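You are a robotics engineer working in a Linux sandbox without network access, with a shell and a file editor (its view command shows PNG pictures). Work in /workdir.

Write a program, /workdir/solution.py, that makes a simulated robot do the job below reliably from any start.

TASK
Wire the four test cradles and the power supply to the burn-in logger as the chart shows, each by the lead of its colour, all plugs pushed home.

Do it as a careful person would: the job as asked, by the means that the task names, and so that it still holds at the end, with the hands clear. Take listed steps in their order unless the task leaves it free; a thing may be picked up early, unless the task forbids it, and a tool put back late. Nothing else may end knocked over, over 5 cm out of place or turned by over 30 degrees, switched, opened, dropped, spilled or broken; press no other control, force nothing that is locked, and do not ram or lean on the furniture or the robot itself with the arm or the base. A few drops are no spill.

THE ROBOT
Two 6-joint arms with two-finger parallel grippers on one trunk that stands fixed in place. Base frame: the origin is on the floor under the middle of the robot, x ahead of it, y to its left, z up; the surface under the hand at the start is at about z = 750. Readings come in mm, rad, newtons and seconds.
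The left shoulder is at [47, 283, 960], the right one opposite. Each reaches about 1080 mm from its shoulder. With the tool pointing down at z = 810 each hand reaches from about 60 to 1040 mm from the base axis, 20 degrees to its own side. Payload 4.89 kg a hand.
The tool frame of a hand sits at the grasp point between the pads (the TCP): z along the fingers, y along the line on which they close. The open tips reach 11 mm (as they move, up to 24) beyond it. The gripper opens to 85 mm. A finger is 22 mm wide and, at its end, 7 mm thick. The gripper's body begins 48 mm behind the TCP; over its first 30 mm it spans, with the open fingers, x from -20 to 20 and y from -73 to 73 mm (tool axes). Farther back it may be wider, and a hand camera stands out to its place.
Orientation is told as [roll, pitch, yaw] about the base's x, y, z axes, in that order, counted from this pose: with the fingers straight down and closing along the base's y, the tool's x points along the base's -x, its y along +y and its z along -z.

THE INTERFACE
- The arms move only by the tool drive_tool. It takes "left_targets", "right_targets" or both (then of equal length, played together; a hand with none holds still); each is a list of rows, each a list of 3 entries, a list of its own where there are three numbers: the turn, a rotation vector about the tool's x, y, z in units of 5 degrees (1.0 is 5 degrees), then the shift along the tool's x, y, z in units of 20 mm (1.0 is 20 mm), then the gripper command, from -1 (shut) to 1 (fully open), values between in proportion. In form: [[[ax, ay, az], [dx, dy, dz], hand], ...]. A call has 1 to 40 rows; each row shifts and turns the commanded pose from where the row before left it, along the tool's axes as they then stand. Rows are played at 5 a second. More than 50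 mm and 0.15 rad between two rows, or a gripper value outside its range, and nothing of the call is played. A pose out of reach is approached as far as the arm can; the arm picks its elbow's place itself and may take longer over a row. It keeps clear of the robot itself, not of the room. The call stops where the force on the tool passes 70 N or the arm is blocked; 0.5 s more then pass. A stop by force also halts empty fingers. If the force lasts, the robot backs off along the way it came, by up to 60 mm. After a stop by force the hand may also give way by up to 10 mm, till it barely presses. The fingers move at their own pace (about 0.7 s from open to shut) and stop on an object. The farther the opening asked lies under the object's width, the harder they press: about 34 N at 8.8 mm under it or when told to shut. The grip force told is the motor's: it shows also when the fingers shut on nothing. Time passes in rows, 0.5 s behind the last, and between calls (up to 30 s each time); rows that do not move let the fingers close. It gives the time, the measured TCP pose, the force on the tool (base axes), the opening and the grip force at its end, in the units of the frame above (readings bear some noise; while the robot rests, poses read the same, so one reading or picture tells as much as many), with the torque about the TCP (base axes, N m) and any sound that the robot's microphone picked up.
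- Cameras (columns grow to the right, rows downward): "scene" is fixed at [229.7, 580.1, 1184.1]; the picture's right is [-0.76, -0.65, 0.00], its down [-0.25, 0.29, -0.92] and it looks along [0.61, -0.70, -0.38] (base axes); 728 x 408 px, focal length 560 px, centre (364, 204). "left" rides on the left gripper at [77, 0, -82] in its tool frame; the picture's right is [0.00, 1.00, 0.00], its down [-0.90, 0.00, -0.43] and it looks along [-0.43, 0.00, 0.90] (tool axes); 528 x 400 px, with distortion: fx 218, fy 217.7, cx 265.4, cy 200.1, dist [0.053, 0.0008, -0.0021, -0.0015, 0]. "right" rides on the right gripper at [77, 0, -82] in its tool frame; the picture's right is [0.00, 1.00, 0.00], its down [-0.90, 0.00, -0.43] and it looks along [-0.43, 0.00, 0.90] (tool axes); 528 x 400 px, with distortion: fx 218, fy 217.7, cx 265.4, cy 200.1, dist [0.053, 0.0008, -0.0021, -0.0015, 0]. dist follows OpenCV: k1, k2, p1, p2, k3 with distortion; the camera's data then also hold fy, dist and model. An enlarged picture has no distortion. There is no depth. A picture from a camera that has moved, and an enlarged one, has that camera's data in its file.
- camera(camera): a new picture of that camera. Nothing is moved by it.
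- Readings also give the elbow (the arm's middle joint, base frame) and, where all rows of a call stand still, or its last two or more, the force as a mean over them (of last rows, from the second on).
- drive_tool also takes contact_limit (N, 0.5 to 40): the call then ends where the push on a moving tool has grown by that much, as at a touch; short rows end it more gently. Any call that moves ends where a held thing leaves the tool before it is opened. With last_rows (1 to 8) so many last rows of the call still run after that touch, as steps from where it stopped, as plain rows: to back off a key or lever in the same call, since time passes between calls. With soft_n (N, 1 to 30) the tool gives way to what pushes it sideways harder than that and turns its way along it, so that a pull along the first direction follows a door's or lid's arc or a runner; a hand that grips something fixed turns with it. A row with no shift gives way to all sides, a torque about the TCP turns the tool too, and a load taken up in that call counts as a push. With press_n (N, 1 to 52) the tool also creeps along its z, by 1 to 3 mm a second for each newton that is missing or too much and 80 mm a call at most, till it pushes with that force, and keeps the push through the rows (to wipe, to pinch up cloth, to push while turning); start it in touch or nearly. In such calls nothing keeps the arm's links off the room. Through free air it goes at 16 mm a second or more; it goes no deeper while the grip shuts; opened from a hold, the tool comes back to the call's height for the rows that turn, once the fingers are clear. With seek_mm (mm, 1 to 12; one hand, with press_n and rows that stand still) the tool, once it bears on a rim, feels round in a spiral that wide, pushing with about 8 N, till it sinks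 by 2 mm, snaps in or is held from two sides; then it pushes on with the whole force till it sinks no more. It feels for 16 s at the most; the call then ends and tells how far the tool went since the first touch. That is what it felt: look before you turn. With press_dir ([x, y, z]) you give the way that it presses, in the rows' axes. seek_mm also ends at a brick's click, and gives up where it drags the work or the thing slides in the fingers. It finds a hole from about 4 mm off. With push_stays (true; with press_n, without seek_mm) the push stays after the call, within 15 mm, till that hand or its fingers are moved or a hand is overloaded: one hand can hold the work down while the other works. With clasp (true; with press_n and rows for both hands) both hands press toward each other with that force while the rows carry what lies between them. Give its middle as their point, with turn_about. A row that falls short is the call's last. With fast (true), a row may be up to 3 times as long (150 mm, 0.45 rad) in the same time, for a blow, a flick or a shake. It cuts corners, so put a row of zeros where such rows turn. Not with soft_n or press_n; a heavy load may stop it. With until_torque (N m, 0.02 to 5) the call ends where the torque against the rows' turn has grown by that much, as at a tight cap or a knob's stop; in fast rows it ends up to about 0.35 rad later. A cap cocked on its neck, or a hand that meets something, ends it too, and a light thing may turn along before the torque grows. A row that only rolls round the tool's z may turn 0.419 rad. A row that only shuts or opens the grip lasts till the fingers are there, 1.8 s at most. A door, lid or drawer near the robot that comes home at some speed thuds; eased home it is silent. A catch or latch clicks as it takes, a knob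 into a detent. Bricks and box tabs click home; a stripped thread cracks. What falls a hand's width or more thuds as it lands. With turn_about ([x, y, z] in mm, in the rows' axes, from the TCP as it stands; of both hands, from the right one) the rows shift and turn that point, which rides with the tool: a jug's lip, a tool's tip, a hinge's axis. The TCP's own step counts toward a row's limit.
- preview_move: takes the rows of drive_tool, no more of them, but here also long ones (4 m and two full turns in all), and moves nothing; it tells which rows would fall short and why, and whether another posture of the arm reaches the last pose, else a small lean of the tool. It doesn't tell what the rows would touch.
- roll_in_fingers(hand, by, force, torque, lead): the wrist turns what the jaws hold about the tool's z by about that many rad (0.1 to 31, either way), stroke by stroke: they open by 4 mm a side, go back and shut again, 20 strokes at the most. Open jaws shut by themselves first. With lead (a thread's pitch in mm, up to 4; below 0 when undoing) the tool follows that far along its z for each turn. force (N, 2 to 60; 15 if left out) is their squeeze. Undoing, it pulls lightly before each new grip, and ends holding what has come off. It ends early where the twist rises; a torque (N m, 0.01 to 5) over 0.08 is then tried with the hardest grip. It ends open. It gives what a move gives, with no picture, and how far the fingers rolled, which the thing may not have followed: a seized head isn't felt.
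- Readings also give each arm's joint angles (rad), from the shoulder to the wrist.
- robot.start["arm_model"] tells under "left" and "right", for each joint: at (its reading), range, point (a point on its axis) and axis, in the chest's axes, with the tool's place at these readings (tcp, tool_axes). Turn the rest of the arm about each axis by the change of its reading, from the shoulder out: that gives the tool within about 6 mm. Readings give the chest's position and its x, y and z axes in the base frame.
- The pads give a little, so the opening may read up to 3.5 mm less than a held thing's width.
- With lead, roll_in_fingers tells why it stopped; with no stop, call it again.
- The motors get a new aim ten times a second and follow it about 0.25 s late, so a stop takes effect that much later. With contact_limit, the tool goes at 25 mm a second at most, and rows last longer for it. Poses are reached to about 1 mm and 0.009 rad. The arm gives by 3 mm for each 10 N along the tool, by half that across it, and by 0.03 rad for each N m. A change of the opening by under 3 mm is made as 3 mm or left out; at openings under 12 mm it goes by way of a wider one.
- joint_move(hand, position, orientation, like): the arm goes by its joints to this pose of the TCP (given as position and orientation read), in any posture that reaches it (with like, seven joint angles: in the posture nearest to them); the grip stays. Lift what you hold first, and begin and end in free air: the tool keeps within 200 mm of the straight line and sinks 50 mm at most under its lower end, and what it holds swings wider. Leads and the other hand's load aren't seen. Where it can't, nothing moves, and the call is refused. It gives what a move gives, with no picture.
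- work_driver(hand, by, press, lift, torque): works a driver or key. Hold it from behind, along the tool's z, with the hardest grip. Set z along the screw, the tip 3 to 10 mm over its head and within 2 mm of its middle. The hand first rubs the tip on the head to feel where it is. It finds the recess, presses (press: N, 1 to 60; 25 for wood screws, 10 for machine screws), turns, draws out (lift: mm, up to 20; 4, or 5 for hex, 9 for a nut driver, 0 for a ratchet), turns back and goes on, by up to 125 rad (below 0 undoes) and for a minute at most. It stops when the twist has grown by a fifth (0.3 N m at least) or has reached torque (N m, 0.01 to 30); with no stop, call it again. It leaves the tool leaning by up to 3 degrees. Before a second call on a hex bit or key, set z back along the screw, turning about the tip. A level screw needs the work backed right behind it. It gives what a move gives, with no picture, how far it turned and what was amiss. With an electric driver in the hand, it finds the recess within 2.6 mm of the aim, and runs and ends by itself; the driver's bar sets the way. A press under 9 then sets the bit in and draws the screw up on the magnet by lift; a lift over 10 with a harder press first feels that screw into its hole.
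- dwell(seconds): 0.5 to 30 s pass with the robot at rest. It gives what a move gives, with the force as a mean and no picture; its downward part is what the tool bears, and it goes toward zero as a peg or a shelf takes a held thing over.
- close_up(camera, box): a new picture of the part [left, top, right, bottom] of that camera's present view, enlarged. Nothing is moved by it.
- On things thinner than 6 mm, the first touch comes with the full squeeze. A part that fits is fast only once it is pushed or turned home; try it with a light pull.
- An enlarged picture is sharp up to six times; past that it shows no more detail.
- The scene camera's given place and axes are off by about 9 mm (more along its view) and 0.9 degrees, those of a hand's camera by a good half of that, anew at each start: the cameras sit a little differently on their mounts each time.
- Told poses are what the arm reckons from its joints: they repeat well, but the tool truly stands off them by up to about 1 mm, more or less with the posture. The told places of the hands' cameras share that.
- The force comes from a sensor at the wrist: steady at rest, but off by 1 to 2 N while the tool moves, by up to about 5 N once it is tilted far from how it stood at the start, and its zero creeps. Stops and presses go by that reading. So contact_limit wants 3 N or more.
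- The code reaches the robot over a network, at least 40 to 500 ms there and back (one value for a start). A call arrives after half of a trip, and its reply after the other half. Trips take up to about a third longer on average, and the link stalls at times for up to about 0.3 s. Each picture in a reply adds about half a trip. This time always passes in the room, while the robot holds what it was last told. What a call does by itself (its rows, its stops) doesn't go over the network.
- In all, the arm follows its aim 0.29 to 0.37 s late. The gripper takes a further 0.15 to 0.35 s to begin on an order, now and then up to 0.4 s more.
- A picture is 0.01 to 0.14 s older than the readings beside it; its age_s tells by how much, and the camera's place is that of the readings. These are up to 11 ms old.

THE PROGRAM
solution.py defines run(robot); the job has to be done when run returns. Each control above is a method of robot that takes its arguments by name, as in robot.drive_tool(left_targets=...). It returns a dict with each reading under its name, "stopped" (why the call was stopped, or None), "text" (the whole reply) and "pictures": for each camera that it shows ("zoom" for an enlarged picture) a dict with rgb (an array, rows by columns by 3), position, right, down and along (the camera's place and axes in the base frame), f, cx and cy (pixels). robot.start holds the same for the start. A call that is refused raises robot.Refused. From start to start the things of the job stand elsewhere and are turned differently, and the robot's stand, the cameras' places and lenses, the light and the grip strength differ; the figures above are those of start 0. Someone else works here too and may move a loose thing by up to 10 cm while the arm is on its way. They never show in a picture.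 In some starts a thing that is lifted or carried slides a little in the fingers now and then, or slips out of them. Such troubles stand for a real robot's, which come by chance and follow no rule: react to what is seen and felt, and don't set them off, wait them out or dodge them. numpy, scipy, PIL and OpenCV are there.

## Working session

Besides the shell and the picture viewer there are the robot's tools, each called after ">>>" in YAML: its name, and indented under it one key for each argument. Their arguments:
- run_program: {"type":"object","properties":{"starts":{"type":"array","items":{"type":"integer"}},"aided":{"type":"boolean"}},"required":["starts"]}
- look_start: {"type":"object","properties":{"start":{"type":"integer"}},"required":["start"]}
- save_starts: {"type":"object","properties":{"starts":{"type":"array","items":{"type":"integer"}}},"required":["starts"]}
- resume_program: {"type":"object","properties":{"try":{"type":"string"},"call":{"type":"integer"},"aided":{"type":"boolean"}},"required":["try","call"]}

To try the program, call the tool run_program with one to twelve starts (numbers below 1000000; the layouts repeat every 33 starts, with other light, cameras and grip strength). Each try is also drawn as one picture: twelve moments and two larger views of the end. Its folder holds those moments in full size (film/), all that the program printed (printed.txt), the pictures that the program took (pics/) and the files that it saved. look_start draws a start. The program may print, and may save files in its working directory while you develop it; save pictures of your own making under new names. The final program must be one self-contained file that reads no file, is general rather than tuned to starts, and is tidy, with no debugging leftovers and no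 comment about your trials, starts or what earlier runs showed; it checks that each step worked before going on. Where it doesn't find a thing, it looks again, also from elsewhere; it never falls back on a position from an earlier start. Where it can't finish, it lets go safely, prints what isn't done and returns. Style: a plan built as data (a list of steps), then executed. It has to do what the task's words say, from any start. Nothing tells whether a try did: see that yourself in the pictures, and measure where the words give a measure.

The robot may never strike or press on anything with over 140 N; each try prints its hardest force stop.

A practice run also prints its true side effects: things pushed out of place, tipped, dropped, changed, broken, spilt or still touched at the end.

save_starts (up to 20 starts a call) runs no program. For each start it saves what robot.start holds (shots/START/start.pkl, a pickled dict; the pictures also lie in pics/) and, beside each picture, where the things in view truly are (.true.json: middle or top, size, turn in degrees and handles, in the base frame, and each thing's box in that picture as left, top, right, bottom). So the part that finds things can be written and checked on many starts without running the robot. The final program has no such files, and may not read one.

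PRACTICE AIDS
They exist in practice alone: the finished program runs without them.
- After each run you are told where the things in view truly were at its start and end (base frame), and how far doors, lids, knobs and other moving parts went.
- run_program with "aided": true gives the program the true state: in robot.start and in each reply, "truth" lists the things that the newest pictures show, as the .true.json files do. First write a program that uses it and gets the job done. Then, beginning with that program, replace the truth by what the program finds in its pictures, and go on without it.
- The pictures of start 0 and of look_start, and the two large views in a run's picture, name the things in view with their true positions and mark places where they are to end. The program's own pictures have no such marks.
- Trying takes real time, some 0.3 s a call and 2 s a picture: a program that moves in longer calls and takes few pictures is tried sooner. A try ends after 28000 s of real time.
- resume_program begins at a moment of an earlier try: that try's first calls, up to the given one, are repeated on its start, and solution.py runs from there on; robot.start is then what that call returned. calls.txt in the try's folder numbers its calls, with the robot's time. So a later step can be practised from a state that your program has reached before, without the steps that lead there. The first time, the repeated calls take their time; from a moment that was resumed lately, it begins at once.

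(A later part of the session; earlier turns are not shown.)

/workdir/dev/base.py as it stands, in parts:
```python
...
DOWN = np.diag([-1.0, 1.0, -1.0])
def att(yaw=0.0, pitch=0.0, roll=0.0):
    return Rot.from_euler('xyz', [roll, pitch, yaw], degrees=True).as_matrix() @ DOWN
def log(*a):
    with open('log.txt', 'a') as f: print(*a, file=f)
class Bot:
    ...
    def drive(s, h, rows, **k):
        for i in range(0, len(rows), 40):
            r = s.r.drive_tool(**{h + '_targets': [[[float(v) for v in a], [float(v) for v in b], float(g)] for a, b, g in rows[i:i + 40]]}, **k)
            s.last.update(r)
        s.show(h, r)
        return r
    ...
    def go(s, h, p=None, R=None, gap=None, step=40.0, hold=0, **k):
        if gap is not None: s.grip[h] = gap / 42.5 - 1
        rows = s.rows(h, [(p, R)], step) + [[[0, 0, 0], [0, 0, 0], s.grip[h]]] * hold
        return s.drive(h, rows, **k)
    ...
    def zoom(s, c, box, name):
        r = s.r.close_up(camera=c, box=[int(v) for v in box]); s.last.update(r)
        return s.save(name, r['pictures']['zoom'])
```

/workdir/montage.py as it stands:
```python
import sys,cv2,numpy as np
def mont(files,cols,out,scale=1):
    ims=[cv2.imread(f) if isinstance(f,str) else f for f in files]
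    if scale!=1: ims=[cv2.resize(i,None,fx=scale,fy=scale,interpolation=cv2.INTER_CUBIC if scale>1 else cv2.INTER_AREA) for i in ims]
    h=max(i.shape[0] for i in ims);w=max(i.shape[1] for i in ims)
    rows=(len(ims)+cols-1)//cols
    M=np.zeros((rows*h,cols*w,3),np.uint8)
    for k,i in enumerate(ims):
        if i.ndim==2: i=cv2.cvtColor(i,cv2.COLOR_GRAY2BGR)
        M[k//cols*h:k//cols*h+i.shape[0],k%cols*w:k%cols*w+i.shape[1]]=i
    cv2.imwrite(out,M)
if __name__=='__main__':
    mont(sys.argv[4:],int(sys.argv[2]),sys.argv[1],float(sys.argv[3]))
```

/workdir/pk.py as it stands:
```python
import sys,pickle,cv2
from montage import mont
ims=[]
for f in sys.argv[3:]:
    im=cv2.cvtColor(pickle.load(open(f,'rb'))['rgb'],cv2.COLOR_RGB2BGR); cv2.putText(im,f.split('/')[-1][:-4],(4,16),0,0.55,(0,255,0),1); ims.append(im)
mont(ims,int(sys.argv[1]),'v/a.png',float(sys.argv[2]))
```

View /workdir/v/a.png

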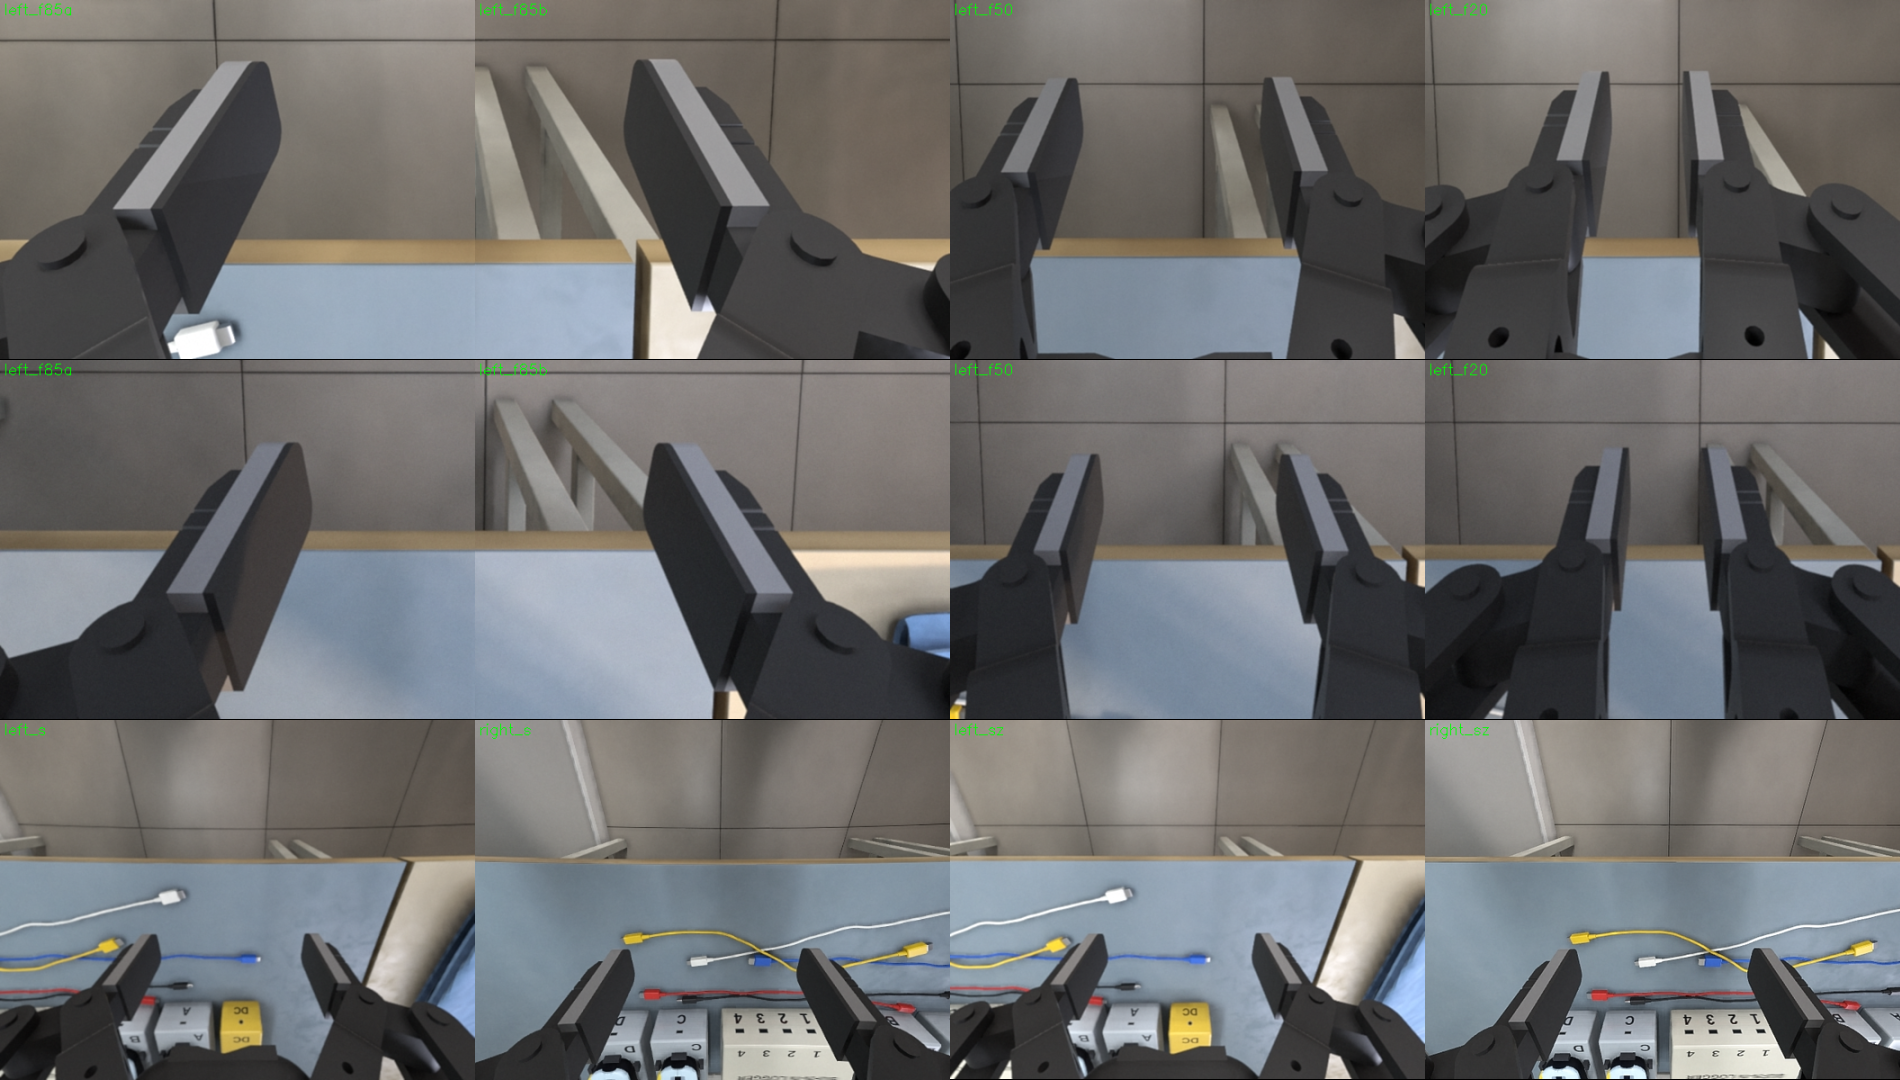

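```bash
cd /workdir; python3 - <<'E'
import sys; sys.path.insert(0,'dev')
from base import *
np.set_printoptions(precision=3)
for s in (0,1,2,3,4,11,26):
  st=pickle.load(open(f'shots/{s}/start.pkl','rb'))
  for h in ('left','right'):
    p=st['pictures'][h]; R=Rot.from_euler('xyz',st[h+'_orientation']).as_matrix()@DOWN
    print(s,h,R.T@(p['position']-st[h+'_position']),R.T@p['along'],R.T@p['right'],p['f'],p['cx'],p['cy'],p['dist'][:4])
p=pickle.load(open('runs/007_start0/left_z3.pkl','rb')); print(p['position'].tolist(),p['along'].tolist(),p['readings']['left_orientation'])
E
```

```text
0 left [ 76.9   1.3 -82.3] [-0.43  -0.001  0.903] [-0.002  1.     0.   ] 218.0 265.4 200.1 [ 0.053  0.001 -0.002 -0.002]
0 right [ 76.601   0.447 -82.7  ] [-0.43  -0.     0.903] [0. 1. 0.] 218.0 265.4 200.1 [ 0.053  0.001 -0.002 -0.002]
1 left [ 75.5     0.024 -82.6  ] [-0.431 -0.     0.902] [-0.002  1.    -0.001] 218.0 265.4 200.1 [ 0.053  0.001 -0.002 -0.002]
1 right [ 76.3   0.2 -82.7] [-0.43   0.001  0.903] [-0.001  1.    -0.001] 218.0 265.4 200.1 [ 0.053  0.001 -0.002 -0.002]
2 left [ 77.798  -0.77  -81.502] [-0.43  -0.001  0.903] [-0.001  1.     0.001] 218.0 265.4 200.1 [ 0.053  0.001 -0.002 -0.002]
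2 right [ 76.4  -0.5 -82.6] [-0.43  -0.001  0.903] [-0.002  1.     0.   ] 218.0 265.4 200.1 [ 0.053  0.001 -0.002 -0.002]
3 left [ 75.6    -0.116 -82.2  ] [-0.43   0.001  0.903] [0.002 1.    0.   ] 218.0 265.4 200.1 [ 0.053  0.001 -0.002 -0.002]
3 right [ 76.4     0.112 -82.6  ] [-0.431 -0.001  0.902] [0.002 1.    0.002] 218.0 265.4 200.1 [ 0.053  0.001 -0.002 -0.002]
4 left [ 77.736   0.7   -82.256] [-0.428 -0.001  0.904] [-0.001  1.     0.   ] 218.0 265.4 200.1 [ 0.053  0.001 -0.002 -0.002]
4 right [ 77.4     0.135 -82.3  ] [-0.429 -0.001  0.903] [-0.001  1.     0.001] 218.0 265.4 200.1 [ 0.053  0.001 -0.002 -0.002]
11 left [ 78.   -0.7 -82.3] [-0.429 -0.     0.903] [-0.001  1.    -0.   ] 218.0 265.4 200.1 [ 0.053  0.001 -0.002 -0.002]
11 right [ 77.6    -0.529 -82.299] [-0.43   0.001  0.903] [-0.001  1.    -0.002] 218.0 265.4 200.1 [ 0.053  0.001 -0.002 -0.002]
26 left [ 76.902   0.946 -82.2  ] [-0.432 -0.     0.902] [-0.001  1.     0.   ] 218.0 265.4 200.1 [ 0.053  0.001 -0.002 -0.002]
26 right [ 76.701   0.547 -82.3  ] [-0.431 -0.001  0.902] [-0.001  1.     0.001] 218.0 265.4 200.1 [ 0.053  0.001 -0.002 -0.002]
[716.8, 40.0, 908.3] [0.5002, 0.4191, -0.7577] [0.005, -0.267, 0.691]
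```

```bash
cd /workdir; python3 - <<'E'
import sys,glob; sys.path.insert(0,'dev')
from base import *
np.set_printoptions(precision=3)
for s in (0,11):
  for h in ('left','right'):
   A=[]
   for f in sorted(glob.glob(f'runs/007_start{s}/{h}_*.pkl')):
    p=pickle.load(open(f,'rb')); st=p['readings']; R=Rot.from_euler('xyz',st[h+'_orientation']).as_matrix()@DOWN
    A.append(np.r_[R.T@(p['position']-st[h+'_position']),R.T@p['along'],R.T@p['right']])
   print(s,h,np.mean(A,0),np.std(A,0))
print(np.array(A)[:,:3].T)
E
```

```text
0 left [ 76.767   1.203 -82.083  -0.43   -0.001   0.903  -0.001   1.      0.001] [0.354 0.239 0.302 0.001 0.001 0.    0.001 0.    0.001]
0 right [ 76.882   0.537 -82.249  -0.43   -0.001   0.903  -0.001   1.      0.   ] [0.385 0.186 0.138 0.    0.001 0.    0.001 0.    0.001]
11 left [ 77.858  -0.57  -82.237  -0.429   0.      0.903  -0.      1.     -0.   ] [0.388 0.305 0.352 0.001 0.001 0.    0.    0.    0.001]
11 right [ 77.4    -0.322 -82.404  -0.43    0.      0.903  -0.      1.     -0.   ] [0.327 0.201 0.2   0.    0.001 0.    0.001 0.    0.001]
[[ 77.784  77.784  77.818  77.69   77.69   77.69   77.616  77.616  77.164  77.258  77.175  77.172  76.817  76.943  77.513  77.062  77.016]
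 [ -0.164  -0.164  -0.255  -0.255  -0.255  -0.255  -0.633  -0.633  -0.284  -0.185  -0.243  -0.252  -0.52   -0.321  -0.469   0.117  -0.696]
 [-82.191 -82.191 -82.285 -82.225 -82.225 -82.225 -82.617 -82.617 -82.567 -82.601 -82.566 -82.6   -82.514 -82.572 -82.013 -82.612 -82.249]]
```

```bash
cd /workdir; cat > dev/f1.py <<'E'
import sys,glob; sys.path.insert(0,'dev'); sys.path.insert(0,'.')
from base import *
from montage import mont
from scipy.optimize import least_squares
from scipy.ndimage import map_coordinates, gaussian_filter
np.set_printoptions(precision=3)
EYE=np.array([77.,0,-82.3]); a=math.asin(.43); AX=np.array([[0,1,0],[-math.cos(a),0,-math.sin(a)],[-math.sin(a),0,math.cos(a)]]).T
def proj(p,v,X):
    q=(X-EYE-v[:3])@(AX@Rot.from_rotvec(v[3:6]/100).as_matrix())
    return p['f']*q[...,:2]/q[...,2:]+[p['cx'],p['cy']]
def tip(g,m): return 24.3-(m[7]-math.sqrt(m[7]**2-(g/2-m[8])**2))
# t1,t2,zb,e4,y0,xf,zb2,L,g0
M0=np.array([1.5,6.5,37.,0.,0.,-11,37.,57.15,4.9])
def model(g,m):
    T=tip(g,m); out=[]
    for s in (-1,1):
        y=g/2
        segs=[((11,y+m[0],T-5),(11,y+m[0],T-34),(0,-1,0),-1),
              ((11,y+m[1],T-10),(11,y+m[1],T-26),(0,1,0),-1),
              ((11,y+2.5,T-m[2]),(11,y+5.5,T-m[2]),(0,0,-1),-1),
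              ((11,y+1,T-m[3]),(11,y+5.5,T-m[3]),(0,0,1),0),
              ((6,y+m[4],T),(-6,y+m[4],T),(0,0,1),1),
              ((m[5],y+m[4],T-6),(m[5],y+m[4],T-33),(-1,0,0),1)]
        for k,(A,B,o,pol) in enumerate(segs):
            if k>=4 and g<40: continue
            f=np.array([1,s,1]); A=np.array(A)*f; B=np.array(B)*f
            for t in np.linspace(0,1,10): out.append((*(A+t*(B-A)),*((B-A)/np.linalg.norm(B-A)),*(np.array(o)*f),pol,k))
    return np.array(out)
def normals(p,v,P):
    u=proj(p,v,P[:,:3]); t=proj(p,v,P[:,:3]+P[:,3:6])-u; n=np.c_[-t[:,1],t[:,0]]; n/=np.linalg.norm(n,axis=1)[:,None]
    o=proj(p,v,P[:,:3]+P[:,6:9])-u; n*=np.sign((n*o).sum(1))[:,None]
    return u,n
def prep(p):
    g=np.log(cv2.cvtColor(p['rgb'],cv2.COLOR_RGB2GRAY).astype('f4')+10); p['g']=gaussian_filter(cv2.cvtColor(p['rgb'],cv2.COLOR_RGB2GRAY).astype('f4'),1.0)
    p['gx']=gaussian_filter(g,2,order=(0,1)); p['gy']=gaussian_filter(g,2,order=(1,0))
def score(p,v,P):
    u,n=normals(p,v,P); d=map_coordinates(p['gx'],u.T[::-1],order=1)*n[:,0]+map_coordinates(p['gy'],u.T[::-1],order=1)*n[:,1]
    return np.clip(np.where(P[:,9]==0,abs(d),d*P[:,9]),-.05,.06).sum()
def find(p,v,P,w):
    u,n=normals(p,v,P); s=np.arange(-w-1,w+1.01,.5)
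    U=u[:,None]+n[:,None]*s[None,:,None]; I=map_coordinates(p['g'],[U[...,1],U[...,0]],order=1,mode='nearest')
    D=I[:,2:]-I[:,:-2]; D=np.where(P[:,9:10]==0,abs(D),D*P[:,9:10]); k=1+D[:,1:-1].argmax(1); i=np.arange(len(P))
    a,b,c=D[i,k-1],D[i,k],D[i,k+1]; d=s[k+1]+.5*np.clip(.5*(a-c)/np.minimum(a-2*b+c,-1e-6),-1,1)
    ok=(b>3)&(u[:,0]>5)&(u[:,0]<522)&(u[:,1]>5)&(u[:,1]<394)
    return u+n*d[:,None],n,ok
cams=[]
for s in (0,11,26):
  for h in ('left','right'):
    ps=[pickle.load(open(f'runs/007_start{s}/{h}_f{k}.pkl','rb')) for k in ('85c','85a','85b','50','20')]
    for p in ps: prep(p); p['gap']=p['readings'][h+'_finger_gap']
    P=model(85,M0); best=max(((score(ps[0],np.r_[AX@[x,y,z],0,0,0],P),x,y,z) for x in np.arange(-8,8.1,1) for y in np.arange(-8,8.1,1) for z in np.arange(-16,16.1,2)))
    cams.append([s,h,ps,np.r_[AX@best[1:],0,0,0]]); print(s,h,best)
m=M0.copy()
for w in (8,5,3,2.5):
    obs=[[find(p,v,model(p['gap'],m),w) for p in ps] for s,h,ps,v in cams]
    def res(x):
        out=[(x[:9]-M0)*[.01,.01,.01,.01,.01,1,1,.1,.1]]
        for i,(s,h,ps,_) in enumerate(cams):
            v=x[9+6*i:15+6*i]
            for p,(u,n,ok) in zip(ps,obs[i]): out.append((((proj(p,v,model(p['gap'],x[:9])[:,:3])-u)*n).sum(1))[ok])
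        return np.concatenate(out)
    r=least_squares(res,np.r_[m,np.concatenate([c[3] for c in cams])],loss='cauchy',f_scale=.5,max_nfev=12); m=r.x[:9]
    for i,c in enumerate(cams): c[3]=r.x[9+6*i:15+6*i]
    print(m,np.median(abs(r.fun)),tip(85,m))
ims=[]
for s,h,ps,v in cams:
    print(s,h,v[:3]@AX,np.degrees(v[3:]/100))
    for p in ps[1:2]+ps[3:4]:
        im=p['rgb'][...,::-1].copy()
        for u in proj(p,v,model(p['gap'],m)[:,:3]): cv2.circle(im,tuple((u*16).astype(int)),12,(0,255,0),-1,cv2.LINE_AA,4)
        ims.append(im)
mont(ims[:6],3,'v/a.png')
pickle.dump(([(s,h,v) for s,h,ps,v in cams],m),open('dev/fcal.pkl','wb'))
E
time python3 dev/f1.py
```

```text
0 left (np.float64(5.578974149171165), np.float64(3.0), np.float64(3.0), np.float64(12.0))
0 right (np.float64(5.772111379389627), np.float64(0.0), np.float64(-1.0), np.float64(-2.0))
11 left (np.float64(5.7564622570471755), np.float64(5.0), np.float64(3.0), np.float64(0.0))
11 right (np.float64(5.26188620399441), np.float64(-1.0), np.float64(-3.0), np.float64(16.0))
26 left (np.float64(5.885056256203631), np.float64(0.0), np.float64(-2.0), np.float64(-4.0))
26 right (np.float64(5.884033260805997), np.float64(1.0), np.float64(-3.0), np.float64(6.0))
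[  1.546   6.62   37.051   0.526  -0.12  -10.617  37.     57.419   5.487] 0.37511894582567606 10.778071866015697
[  1.461   6.527  37.062   2.89   -0.203 -10.549  37.     57.03    5.831] 0.17616217877941487 10.948847120753246
[  1.467   6.533  37.203   3.17   -0.148 -10.659  37.     56.736   5.933] 0.1836344279442031 10.94383752284033
[  1.466   6.531  37.19    3.15   -0.154 -10.648  37.     56.907   5.87 ] 0.17706872577981095 10.943342860009654
0 left [ 3.895  3.235 12.839] [ 0.116 -0.474  0.303]
0 right [ 0.286 -0.016 -2.367] [ 0.468 -0.046 -0.258]
11 left [ 4.452  2.704 -0.508] [0.218 0.134 0.192]
11 right [-1.695 -2.708 15.927] [-0.351  0.424  0.183]
26 left [-0.913 -2.324 -3.708] [ 0.167  0.142 -0.092]
26 right [ 0.551 -2.253  6.818] [0.142 0.312 0.391]
real	0m59.613s
user	1m1.471s
sys	0m0.260s
```

View /workdir/v/a.png

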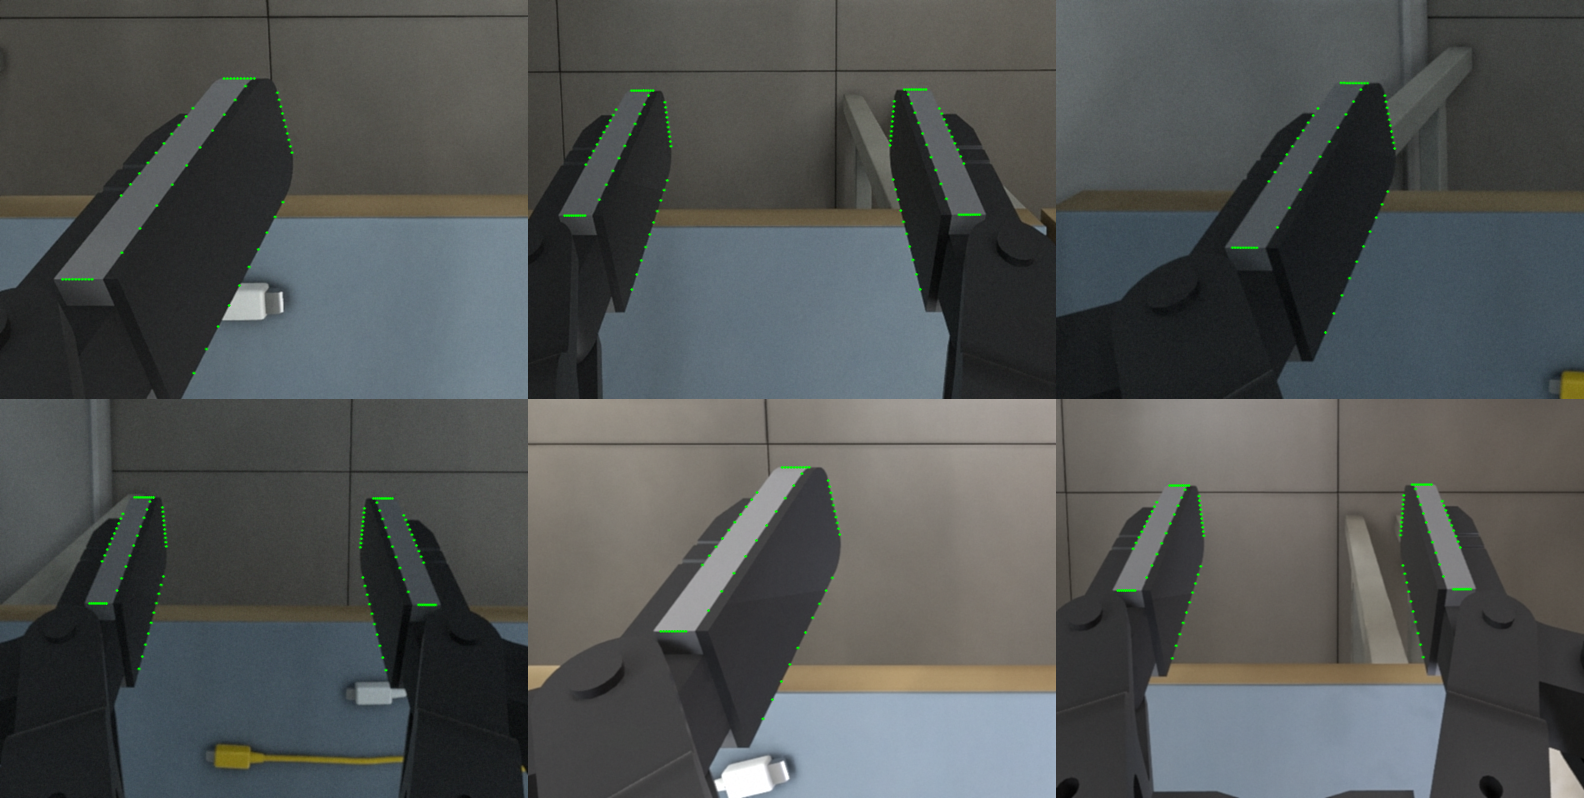

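```bash
cd /workdir; cat > dev/f2.py <<'E'
import sys,glob; sys.path.insert(0,'dev'); sys.path.insert(0,'.')
from base import *
from montage import mont
from scipy.optimize import least_squares
np.set_printoptions(precision=2)
EYE=np.array([77.,0,-82.3]); a=math.asin(.43); AX=np.array([[0,1,0],[-math.cos(a),0,-math.sin(a)],[-math.sin(a),0,math.cos(a)]]).T
cams,m=pickle.load(open('dev/fcal.pkl','rb'))
def pose(p,h,v):
    st=p['readings']; R=Rot.from_euler('xyz',st[h+'_orientation']).as_matrix()@DOWN
    if MODE: 
        C=np.array([p['right'],p['down'],p['along']]).T; R=C@AX.T; R=Rot.from_matrix(R).as_matrix()
        return p['position']+R@(v[:3]-p['mean']),R@AX@Rot.from_rotvec(v[3:6]/100).as_matrix()
    return st[h+'_position']+R@(EYE+v[:3]),R@AX@Rot.from_rotvec(v[3:6]/100).as_matrix()
def proj(p,h,v,X):
    e,C=pose(p,h,v); q=(X-e)@C
    return p['f']*q[...,:2]/q[...,2:]+[p['cx'],p['cy']]
Y=np.array([305,208,106,3,-39,-81,-123,-165,-255,-360.])
for MODE in (0,1):
 for s,h,v in cams:
    X0,dy={0:(855,0),11:(905,-50),26:(855,0)}[s]
    obs=[]; ps=[pickle.load(open(f'runs/007_start{s}/{h}_z{k}.pkl','rb')) for k in range(9)]
    mean=np.mean([(Rot.from_euler('xyz',p['readings'][h+'_orientation']).as_matrix()@DOWN).T@(p['position']-p['readings'][h+'_position'])-EYE for p in ps],0)
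    for p in ps:
        p['mean']=mean
        g=cv2.cvtColor(p['rgb'],cv2.COLOR_RGB2GRAY).astype('f4')
        for i,y in enumerate(Y+dy):
            yy,zz=np.meshgrid(y+np.arange(-16,16.1,.2),790+np.arange(-9,9.1,.2)); X=np.dstack([0*yy+X0,yy,zz]); U=proj(p,h,v,X).astype('f4')
            if U[...,0].min()<0 or U[...,0].max()>527 or U[...,1].min()<0 or U[...,1].max()>398: continue
            im=cv2.remap(g,U[...,0],U[...,1],cv2.INTER_LINEAR); bg=np.median(im); dk=np.percentile(im,1)
            n,l,st,c=cv2.connectedComponentsWithStats((im<.5*(bg+dk)).astype('u1'))
            if n!=2 or dk>.6*bg or st[1,0]==0 or st[1,1]==0 or st[1,0]+st[1,2]==im.shape[1] or st[1,1]+st[1,3]==im.shape[0]: continue
            X=np.array([X0,y-16+.2*c[1,0],781+.2*c[1,1]]); obs.append((p,i,proj(p,h,v,X),st[1,2:4]*.2))
    ids=sorted({o[1] for o in obs})
    def res(x,free):
        vv=v+(x[:6] if free else 0); out=[x[:6]*1e-3]
        for p,i,u,_ in obs: out.append(proj(p,h,vv,np.array([x[6],x[8+ids.index(i)],x[7]]))-u)
        return np.concatenate(out)
    for free in (0,1):
        r=least_squares(res,np.r_[np.zeros(6),X0,790,Y[ids]+dy],args=(free,),loss='soft_l1')
        print(MODE,s,h,len(obs),'rms %.2f'%np.std(r.fun[6:]),r.x[:3]@AX,np.degrees(r.x[3:6]/100),r.x[6:8],ids[0],r.x[8:]-dy)
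print([(o[1],o[3]) for o in obs][:10])
E
time python3 dev/f2.py
```

```text
0 0 left 25 rms 0.38 [0. 0. 0.] [0. 0. 0.] [854.26 791.53] 0 [ 309.47  209.4   104.55    4.69  -39.69  -78.73 -117.94]
0 0 left 25 rms 0.17 [-0.06 -0.3  -0.33] [-0.24  0.12 -0.06] [854.39 792.24] 0 [ 309.93  209.88  104.92    5.15  -38.94  -77.83 -116.87]
0 0 right 29 rms 0.25 [0. 0. 0.] [0. 0. 0.] [854.55 791.24] 2 [ 104.82    4.24  -39.75  -78.77 -117.81 -156.77 -255.7 ]
0 0 right 29 rms 0.15 [ 0.01 -0.38  0.17] [-0.21  0.05 -0.06] [854.55 791.68] 2 [ 104.65    4.39  -39.64  -78.59 -117.55 -156.46 -255.32]
0 11 left 20 rms 0.30 [0. 0. 0.] [0. 0. 0.] [904.34 791.04] 0 [ 309.41  209.55  104.63    4.67  -39.51  -78.98 -118.01]
0 11 left 20 rms 0.19 [ 0.45 -0.2  -0.39] [-0.18  0.03 -0.02] [904.45 791.82] 0 [ 310.17  210.13  105.27    5.33  -38.62  -77.69 -116.6 ]
0 11 right 32 rms 0.31 [0. 0. 0.] [0. 0. 0.] [904.39 791.89] 1 [ 208.88  103.75    4.2   -39.84  -78.86 -117.93 -156.92 -255.84]
0 11 right 32 rms 0.28 [-0.45 -0.38 -0.31] [-0.07  0.15 -0.01] [904.52 791.88] 1 [ 210.24  104.47    4.46  -39.62  -78.7  -117.76 -156.73 -255.68]
0 26 left 22 rms 0.47 [0. 0. 0.] [0. 0. 0.] [854.96 791.42] 0 [ 309.36  209.23  104.23    4.18  -39.85  -79.71 -119.08]
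0 26 left 22 rms 0.18 [ 0.16 -0.82 -0.32] [-0.48  0.01 -0.08] [855.34 792.55] 0 [ 309.52  209.52  104.48    4.37  -39.73  -78.75 -117.98]
0 26 right 28 rms 0.39 [0. 0. 0.] [0. 0. 0.] [854.27 791.73] 2 [ 103.83    4.18  -39.66  -78.63 -117.61 -156.68 -255.6 ]
0 26 right 28 rms 0.36 [-0.3  -0.24 -0.21] [-0.06  0.12 -0.13] [854.36 791.72] 2 [ 104.79    4.68  -39.35  -78.4  -117.41 -156.47 -255.33]
1 0 left 25 rms 0.65 [0. 0. 0.] [0. 0. 0.] [854.33 791.44] 0 [ 309.19  209.16  104.35    4.22  -40.3   -79.51 -118.78]
1 0 left 25 rms 0.17 [ 0.97  0.23 -0.58] [-0.18  0.14 -0.06] [854.59 792.51] 0 [ 310.8   210.78  105.81    5.81  -38.08  -77.03 -116.01]
1 0 right 30 rms 0.40 [0. 0. 0.] [0. 0. 0.] [854.19 791.58] 2 [ 103.84    3.74  -39.91  -78.82 -117.85 -156.79 -255.98 -362.12]
1 0 right 30 rms 0.14 [ 0.52  0.42 -0.43] [-0.15  0.06 -0.05] [854.46 792.67] 2 [ 104.43    4.62  -39.25  -78.16 -117.04 -155.98 -255.03 -359.92]
1 11 left 20 rms 0.37 [0. 0. 0.] [0. 0. 0.] [903.02 791.38] 0 [ 309.02  209.39  104.64    5.15  -38.93  -78.16 -117.03]
1 11 left 20 rms 0.12 [-0.76 -0.32 -1.47] [-0.14  0.07 -0.11] [903.39 792.08] 0 [ 309.19  209.18  104.19    4.19  -39.92  -79.01 -117.97]
1 11 right 32 rms 0.30 [0. 0. 0.] [0. 0. 0.] [903.76 792.02] 1 [ 208.13  103.53    4.05  -39.96  -78.88 -117.88 -156.91 -255.95]
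1 11 right 32 rms 0.16 [-0.02  0.2  -1.02] [ 0.01 -0.03 -0.05] [904.01 792.44] 1 [ 208.54  103.89    4.08  -39.99  -78.99 -118.06 -157.14 -256.29]
1 26 left 22 rms 0.59 [0. 0. 0.] [0. 0. 0.] [854.54 791.89] 0 [ 308.68  208.76  104.      3.74  -40.3   -80.03 -119.43]
1 26 left 22 rms 0.23 [ 0.24 -0.61 -0.76] [-0.39  0.22 -0.14] [854.74 793.03] 0 [ 310.08  210.09  105.14    5.1   -38.84  -77.5  -116.48]
1 26 right 27 rms 0.47 [0. 0. 0.] [0. 0. 0.] [854.15 792.13] 2 [ 102.77    3.53  -40.12  -78.85 -117.89 -156.91 -256.03]
1 26 right 27 rms 0.18 [ 0.55  0.08 -0.69] [-0.11  0.14 -0.13] [854.49 792.65] 2 [ 104.95    5.16  -38.85  -77.78 -116.77 -155.8  -254.81]
[(4, array([13.6,  6.2])), (5, array([13.6,  5.8])), (6, array([13.6,  5.8])), (7, array([13.6,  6.2])), (8, array([9.8, 3.6])), (3, array([6.8, 6.8])), (4, array([13.4,  6. ])), (5, array([13.4,  6. ])), (6, array([13.6,  6. ])), (5, array([13.6,  6.2]))]
real	0m9.028s
user	0m8.356s
sys	0m0.271s
```

```bash
cd /workdir; cat >> dev/base.py <<'E'
def fine(b,h,p,R,tol=.35):
    for i in range(6):
        q,Q=b.pose(h)
        if np.abs((q-p)[1:]).max()<tol and abs(q-p)[0]<1: break
        b.go(h,p,R)
def plugtool(front,yaw,th=15,off=(-20.4,0,22.2)):
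    return np.array(front)+Rot.from_euler('z',yaw,degrees=True).apply(off),att(yaw,-th)
Z=[0,0,0]
def nudge(b,h,d,n=1,hold=2,**k):
    p,R=b.pose(h); return b.drive(h,[[Z,R.T@np.array(d)/20/n,b.grip[h]]]*n+[[Z,Z,b.grip[h]]]*hold,**k)
BOX=[198,205,330,305]
E
cat > dev/e6.py <<'E'
def run(robot):
    b = Bot(robot)
    h='left'
    b.go('right',[550,-450,1000])
    p,R=plugtool([629,187.5,754.5],91)
    b.go(h,p+[0,0,40],R,gap=26)
    b.go(h,p+[0,0,3],R); b.go(h,p-[0,0,5],R,step=.7,contact_limit=3); b.go(h,p+[0,0,3],R)
    b.go(h,p,R)
    b.go(h, gap=0, hold=5)
    b.zoom(h,BOX,'p1')
    b.go(h, p+[0,0,80])
    p,R=plugtool([855-9-5,-39.5,792],0)
    b.go(h,p+[-20,0,40],R,step=25); b.go(h,p,R); fine(b,h,p,R)
    b.zoom(h,BOX,'p2')
    for i in range(22):
        r=nudge(b,h,[1,0,0])
        if i in(4,8,12,21): b.zoom(h,BOX,f'q{i:02}')
        if r['left_wrist_force'][0]<-35: break
    b.zoom(h,BOX,'r0')
    for i in range(22):
        r=nudge(b,h,[-1,0,0])
    b.zoom(h,BOX,'r1')
E
cat dev/base.py dev/e6.py > solution.py
```

```text
(no output)
```

>>> run_program:
  starts: [0]

```text
start 0: the program ran to its end; ended at 86 s after 67 calls; force stops 0; side effects: white test lead a is still touched; picture: runs/008_start0/film.png
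truly, at the start (base frame, mm): black lead middle [814.0, 78.0, 752.0]; round black plug middle [809.0, 299.0, 754.0], turned 1.0 degrees; round black plug middle [820.0, -144.0, 754.0], turned -179.0 degrees; red lead middle [782.0, 10.0, 752.0]; narrow red plug middle [781.0, 230.0, 754.0], turned 0.0 degrees; wide red plug middle [782.0, -211.0, 754.0], turned -180.0 degrees; blue lead middle [731.0, 3.0, 752.0]; narrow blue plug middle [736.0, 223.0, 754.0], turned -1.0 degrees; wide blue plug middle [725.0, -219.0, 754.0], turned 179.0 degrees; yellow lead middle [699.0, -151.0, 752.0]; wide yellow plug middle [712.0, 70.0, 754.0], turned -3.0 degrees; narrow yellow plug middle [686.0, -371.0, 754.0], turned 177.0 degrees; white lead middle [632.0, -48.0, 752.0]; wide white plug middle [629.0, 174.0, 754.0], turned 1.0 degrees; narrow white plug middle [636.0, -268.0, 754.0], turned -179.0 degrees; scroll wheel middle [920.0, -255.0, 830.0], turned to -0.0 degrees (shut 0.0, open 360.0)
truly, at the end (base frame, mm): black lead middle [814.0, 78.0, 752.0]; round black plug middle [809.0, 299.0, 754.0], turned 1.0 degrees; round black plug middle [820.0, -144.0, 754.0], turned -179.0 degrees; red lead middle [782.0, 10.0, 752.0]; narrow red plug middle [781.0, 230.0, 754.0], turned 0.0 degrees; wide red plug middle [782.0, -211.0, 754.0], turned -180.0 degrees; blue lead middle [731.0, 3.0, 752.0]; narrow blue plug middle [736.0, 223.0, 754.0], turned -1.0 degrees; wide blue plug middle [725.0, -219.0, 754.0], turned 179.0 degrees; yellow lead middle [699.0, -151.0, 752.0]; wide yellow plug middle [712.0, 70.0, 754.0], turned -3.0 degrees; narrow yellow plug middle [686.0, -371.0, 754.0], turned 177.0 degrees; white lead middle [664.0, -87.0, 760.0]; wide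 white plug middle [827.0, -40.0, 793.0], turned -90.0 degrees; narrow white plug middle [635.0, -257.0, 754.0], turned -172.0 degrees; left mouse button middle [929.0, 86.0, 833.0], turned to -0.0 degrees (shut 0.0, open 1.0)
truly, parts that move: scroll wheel turns from 0 (shut) to 360 (open) degrees: -0 at the start, -0 to -0 on the way, -0 at the end; left mouse button turns from 0 (shut) to 1 (open) degrees: -0 at the start, -0 to -0 on the way, -0 at the end; yellow thumb button slides from 0 (shut) to 1 (open) mm: -0 at the start, -0 to -0 on the way, -0 at the end
```

```bash
cd /workdir; D=runs/$(ls runs | tail -1); echo $D; cat $D/log.txt | sed 's/ T \[[^]]*\]//' | cut -c1-170; python3 pk.py 4 0.9 $D/*.pkl
```

```text
runs/008_start0
r 1.9 [549.5, -449.4, 1000.1] [ 0.11 -0.11 -0.11] F [-0.2, 0.1, -0.3] gap 85.1 0.1  []
l 5.5 [629.1, 167.3, 816.3] [ -0.11 -15.18  91.21] F [0.2, 0.0, 0.0] gap 26.0 0.0  []
l 6.6 [629.4, 167.7, 779.9] [  0.4  -14.9   90.58] F [0.5, -0.2, 0.0] gap 26.0 0.1  []
l 9.4 [629.6, 167.0, 775.9] [  0.   -15.18  91.21] F [0.2, -0.2, 0.6] gap 26.0 0.0 stopped in row 11 (left hand): the force on the tool changed by as much as was asked; t
l 10.3 [629.7, 167.1, 780.0] [ -0.4  -14.78  90.81] F [0.2, -0.1, -0.3] gap 26.0 0.1  []
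l 11.3 [628.7, 167.6, 775.7] [  0.29 -14.78  91.1 ] F [0.3, -0.4, 0.0] gap 26.0 0.1  []
l 13.7 [628.8, 167.6, 776.0] [  0.29 -14.78  91.1 ] F [0.6, -0.3, 0.8] gap 16.8 33.6  []
l 15.2 [629.5, 166.5, 857.4] [  0.29 -14.78  91.1 ] F [0.0, -0.3, -0.7] gap 16.8 34.0  []
l 18.5 [800.9, -39.9, 852.9] [  0.17 -15.01  -0.11] F [1.4, 0.3, 0.0] gap 17.2 33.7  []
l 19.7 [820.1, -39.0, 814.8] [  0.17 -15.01  -0.11] F [1.4, 0.4, 0.2] gap 17.2 33.6  []
l 20.6 [821.0, -39.7, 813.6] [  0.17 -15.01  -0.11] F [1.4, 0.8, 0.3] gap 17.2 33.5  []
l 21.6 [821.0, -39.8, 814.7] [ -0.4  -15.01   0.46] F [1.6, 0.7, 0.6] gap 17.2 34.2  []
l 22.6 [820.0, -38.8, 814.7] [ -0.29 -15.01   0.  ] F [1.5, 0.7, 0.0] gap 17.2 34.1  []
l 23.6 [820.7, -39.7, 813.5] [  0.4  -15.01  -0.23] F [1.7, 0.8, 0.8] gap 17.2 34.0  []
l 24.5 [820.7, -39.6, 814.4] [  0.4  -15.01  -0.23] F [1.7, 0.7, 0.6] gap 17.2 33.8  []
l 26.1 [822.1, -40.0, 814.3] [  0.4  -15.01  -0.23] F [1.7, 0.6, 0.3] gap 17.2 33.8  []
l 27.4 [822.1, -40.0, 814.4] [  0.4  -15.01  -0.23] F [1.6, 0.3, 0.2] gap 17.2 33.8  []
l 28.8 [823.5, -40.0, 814.5] [  0.4  -15.01  -0.23] F [1.4, 0.5, 0.5] gap 17.2 33.9  []
l 30.1 [825.1, -40.1, 814.6] [  0.4  -15.01  -0.23] F [1.5, 0.5, 0.5] gap 17.2 34.2  []
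l 31.5 [825.6, -39.4, 814.4] [  0.4  -15.01  -0.23] F [1.8, 0.4, 0.4] gap 16.8 33.8  []
l 33.0 [826.6, -39.5, 813.7] [  0.   -15.18  -0.17] F [1.2, 0.3, -0.7] gap 16.8 33.8  []
l 34.4 [827.5, -39.8, 813.5] [  0.   -15.01  -0.23] F [-1.5, 1.0, -1.8] gap 16.8 34.3  []
l 35.7 [827.9, -39.8, 813.5] [  0.11 -15.01  -0.11] F [-3.2, 1.9, -0.5] gap 16.8 34.2  []
l 37.1 [828.6, -39.7, 813.7] [  0.11 -14.9   -0.23] F [-4.3, 1.8, -0.5] gap 16.8 33.6  []
l 38.6 [829.0, -39.6, 813.8] [  0.23 -14.67  -0.11] F [-7.7, 3.2, 0.7] gap 16.8 34.1  []
l 39.9 [829.7, -39.4, 813.7] [  0.11 -14.78  -0.11] F [-7.0, 3.0, 0.6] gap 16.8 33.8  []
l 41.3 [829.9, -39.4, 813.7] [  0.17 -14.67  -0.11] F [-7.7, 3.3, 0.7] gap 16.8 33.6  []
l 42.7 [830.8, -39.5, 813.8] [  0.17 -14.55  -0.11] F [-9.9, 3.8, 1.6] gap 16.8 33.5  []
l 44.2 [831.3, -39.5, 813.9] [  0.17 -14.5   -0.06] F [-11.7, 4.3, 1.7] gap 16.8 33.9  []
l 45.5 [833.8, -39.6, 813.6] [  0.17 -14.73  -0.11] F [-8.0, 3.3, 1.0] gap 16.8 33.7  []
l 46.9 [834.6, -39.5, 813.8] [  0.11 -14.73  -0.11] F [-7.6, 2.8, 0.8] gap 16.8 34.0  ['heard: snap']
l 48.3 [835.2, -39.6, 813.8] [  0.17 -14.73  -0.11] F [-11.1, 3.9, 1.3] gap 16.8 34.0  []
l 49.7 [835.2, -39.6, 813.8] [  0.17 -14.61  -0.23] F [-13.0, 4.6, 1.4] gap 16.8 33.1  []
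l 51.0 [835.3, -39.6, 813.9] [  0.23 -14.5   -0.17] F [-15.0, 3.2, 1.6] gap 16.8 34.3  []
l 52.4 [835.3, -39.6, 813.9] [  0.29 -14.32  -0.23] F [-19.1, 4.6, 2.7] gap 16.8 33.8  []
l 53.7 [835.4, -39.7, 814.0] [  0.29 -14.21  -0.23] F [-21.9, 6.2, 2.7] gap 16.8 34.0  []
l 55.1 [835.4, -39.6, 814.0] [  0.29 -14.09  -0.23] F [-23.7, 5.6, 2.5] gap 16.8 33.8  []
l 56.8 [835.4, -39.7, 814.0] [  0.29 -14.09  -0.23] F [-21.7, 6.5, 2.6] gap 16.8 34.2  []
l 58.2 [835.4, -39.6, 813.9] [  0.17 -14.21  -0.23] F [-19.1, 4.1, 2.4] gap 16.8 33.5  []
l 59.5 [835.3, -39.6, 813.9] [  0.29 -14.27  -0.23] F [-17.3, 5.5, 2.2] gap 16.8 33.7  []
l 60.9 [835.3, -39.6, 813.8] [  0.17 -14.5   -0.11] F [-13.2, 4.4, 1.5] gap 16.8 33.1  []
l 62.2 [835.2, -39.6, 813.7] [  0.17 -14.73  -0.11] F [-8.5, 3.1, 1.3] gap 16.8 33.6  []
l 63.6 [835.2, -39.6, 813.7] [  0.17 -14.78  -0.06] F [-8.6, 3.3, 1.1] gap 16.8 33.8  []
l 65.0 [835.2, -39.6, 813.7] [  0.06 -14.9   -0.06] F [-3.7, 1.6, 0.5] gap 16.8 33.8  []
l 66.3 [835.1, -39.5, 813.6] [  0.   -15.13  -0.11] F [1.4, 0.6, 0.2] gap 16.8 33.8  []
l 67.7 [835.0, -39.5, 813.5] [  0.11 -15.3   -0.11] F [3.9, 2.0, -0.1] gap 16.8 33.6  []
l 69.0 [834.9, -39.5, 813.5] [  0.   -15.41  -0.11] F [6.2, -0.1, -0.3] gap 16.8 33.3  []
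l 70.4 [834.8, -39.4, 813.4] [ -0.11 -15.7   -0.17] F [11.0, -1.4, -1.4] gap 16.8 33.9  []
l 71.8 [834.1, -39.3, 813.3] [  0.   -15.58  -0.11] F [10.5, 0.6, -0.8] gap 16.8 33.5  []
l 73.1 [832.7, -39.2, 813.3] [  0.   -15.53  -0.11] F [10.4, 0.1, -2.8] gap 16.8 33.6  []
l 74.5 [831.8, -39.0, 813.3] [  0.   -15.53  -0.11] F [10.5, 0.2, -3.0] gap 16.8 34.2  []
l 75.8 [829.3, -39.3, 813.6] [  0.   -15.18  -0.11] F [5.3, 1.2, -2.7] gap 16.8 34.3  []
l 77.2 [827.0, -39.7, 813.6] [  0.   -15.18  -0.11] F [1.7, 1.0, 0.1] gap 16.8 34.4  ['heard: pop']
l 78.6 [825.4, -39.7, 814.6] [  0.   -15.18  -0.23] F [1.9, 0.7, 0.5] gap 16.8 33.8  []
l 80.0 [825.4, -39.7, 814.5] [  0.   -15.18  -0.23] F [1.9, 0.7, 0.3] gap 16.8 33.6  []
l 81.3 [824.0, -39.5, 814.5] [  0.   -15.18  -0.23] F [2.0, 1.0, 0.6] gap 16.8 33.5  []
l 82.7 [822.6, -39.5, 814.6] [  0.   -15.18  -0.23] F [1.9, 0.8, 0.6] gap 16.8 33.6  []
l 84.0 [822.0, -40.0, 814.4] [  0.   -15.18  -0.23] F [2.0, 0.4, -0.1] gap 16.8 33.6  []
l 85.4 [820.9, -39.7, 814.4] [  0.   -15.18  -0.23] F [1.9, 0.6, 0.4] gap 16.8 34.1  []
```

View /workdir/v/a.png

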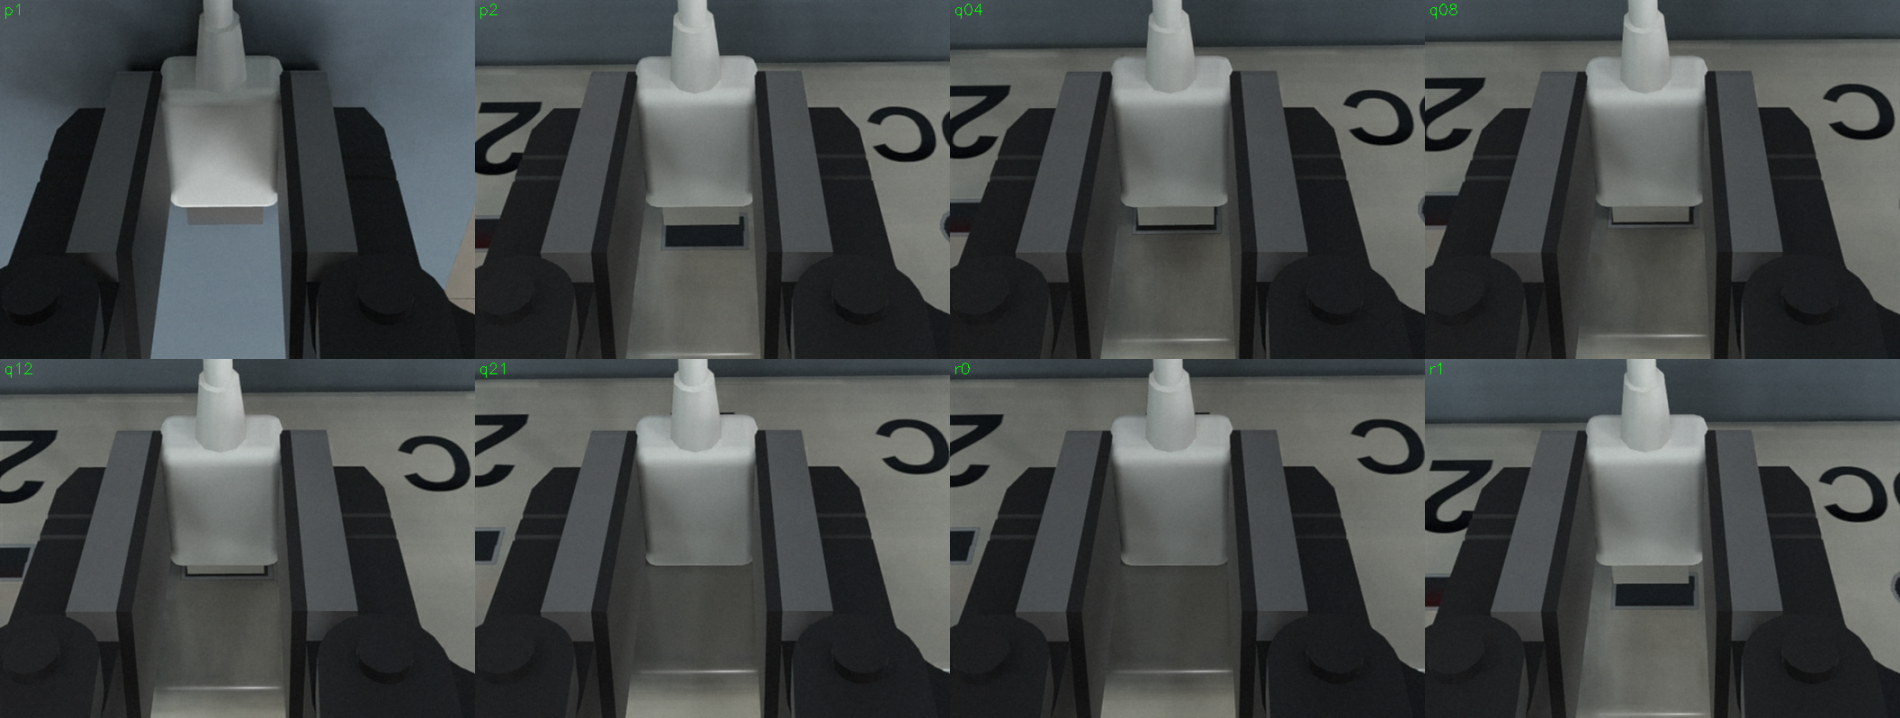

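```bash
cd /workdir; cat >> dev/base.py <<'E'
def attempt(b,h,sock,shell,dy=0,dz=0,pitch=0,yaw=0,roll=0,seek=0):
    tipp=np.array(sock)+[-2.5,dy,dz]; Q=Rot.from_euler('xyz',[roll,pitch,yaw],degrees=True).as_matrix()
    p,R=plugtool([-shell,0,0],0); p=tipp+Q@p; R=Q@R
    b.go(h,p,R); fine(b,h,p,R,.45)
    q,_=b.pose(h); t=b.last['clock']
    if seek:
        r=b.drive(h,[[Z,Z,b.grip[h]]]*10,press_n=25,seek_mm=seek,press_dir=[float(v) for v in R.T@[1,0,0]])
    else: r=nudge(b,h,[22,0,0],n=11,hold=0,contact_limit=22)
    q2,_=b.pose(h)
    log('##',shell,(dy,dz,pitch,yaw,roll,seek),'off',(q-p)[1:]+[dy,dz],'went',q2-q,'snap' in r['text'],'%.1fs'%(r['clock']-t),[l for l in r['text'].split('\n') if not l.startswith(('left', 'right', 'chest', 'clock'))] if seek else '')
    b.go(h,p-[3,0,0],R,step=3)
def pick(b,h,front,yaw):
    p,R=plugtool(front,yaw)
    b.go(h,p+[0,0,40],R,gap=26); b.go(h,p,R); b.go(h, gap=0, hold=5); b.zoom(h,BOX,'g%d'%b.last['clock']); b.go(h, p+[0,0,80])
TESTS=[dict(),dict(dy=1),dict(dy=1.6),dict(dy=2.4),dict(dy=-1.6),dict(dz=1),dict(dz=-1),dict(dz=1.6),dict(dz=-1.6),dict(dz=2.4),dict(dz=-2.4),dict(pitch=6),dict(pitch=-6),dict(yaw=6),dict(roll=6),dict(pitch=12),dict(dz=3,seek=4),dict(dz=-2,dy=2.5,seek=4),dict()]
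E
cat > dev/e7.py <<'E'
def run(robot):
    b = Bot(robot); h='left'; b.grip[h]=-1
    for t in TESTS: attempt(b,h,[855,-39.5,792],9,**t)
    b.zoom(h,BOX,'w')
    b.go(h,[700,100,850]);p,R=plugtool([629,187.5,755.5],91);b.go(h,p+[0,0,50],R);b.go(h,p,R);b.go(h,gap=26,hold=4);b.go(h,p+[0,0,50],R)
    pick(b,h,[736,238,754.5],89)
    b.go(h,[790,105,850],att(0,-15))
    for t in TESTS: attempt(b,h,[855,105,792],7,**t)
    b.zoom(h,BOX,'x')
E
cat dev/base.py dev/e7.py > solution.py
```

```text
(no output)
```

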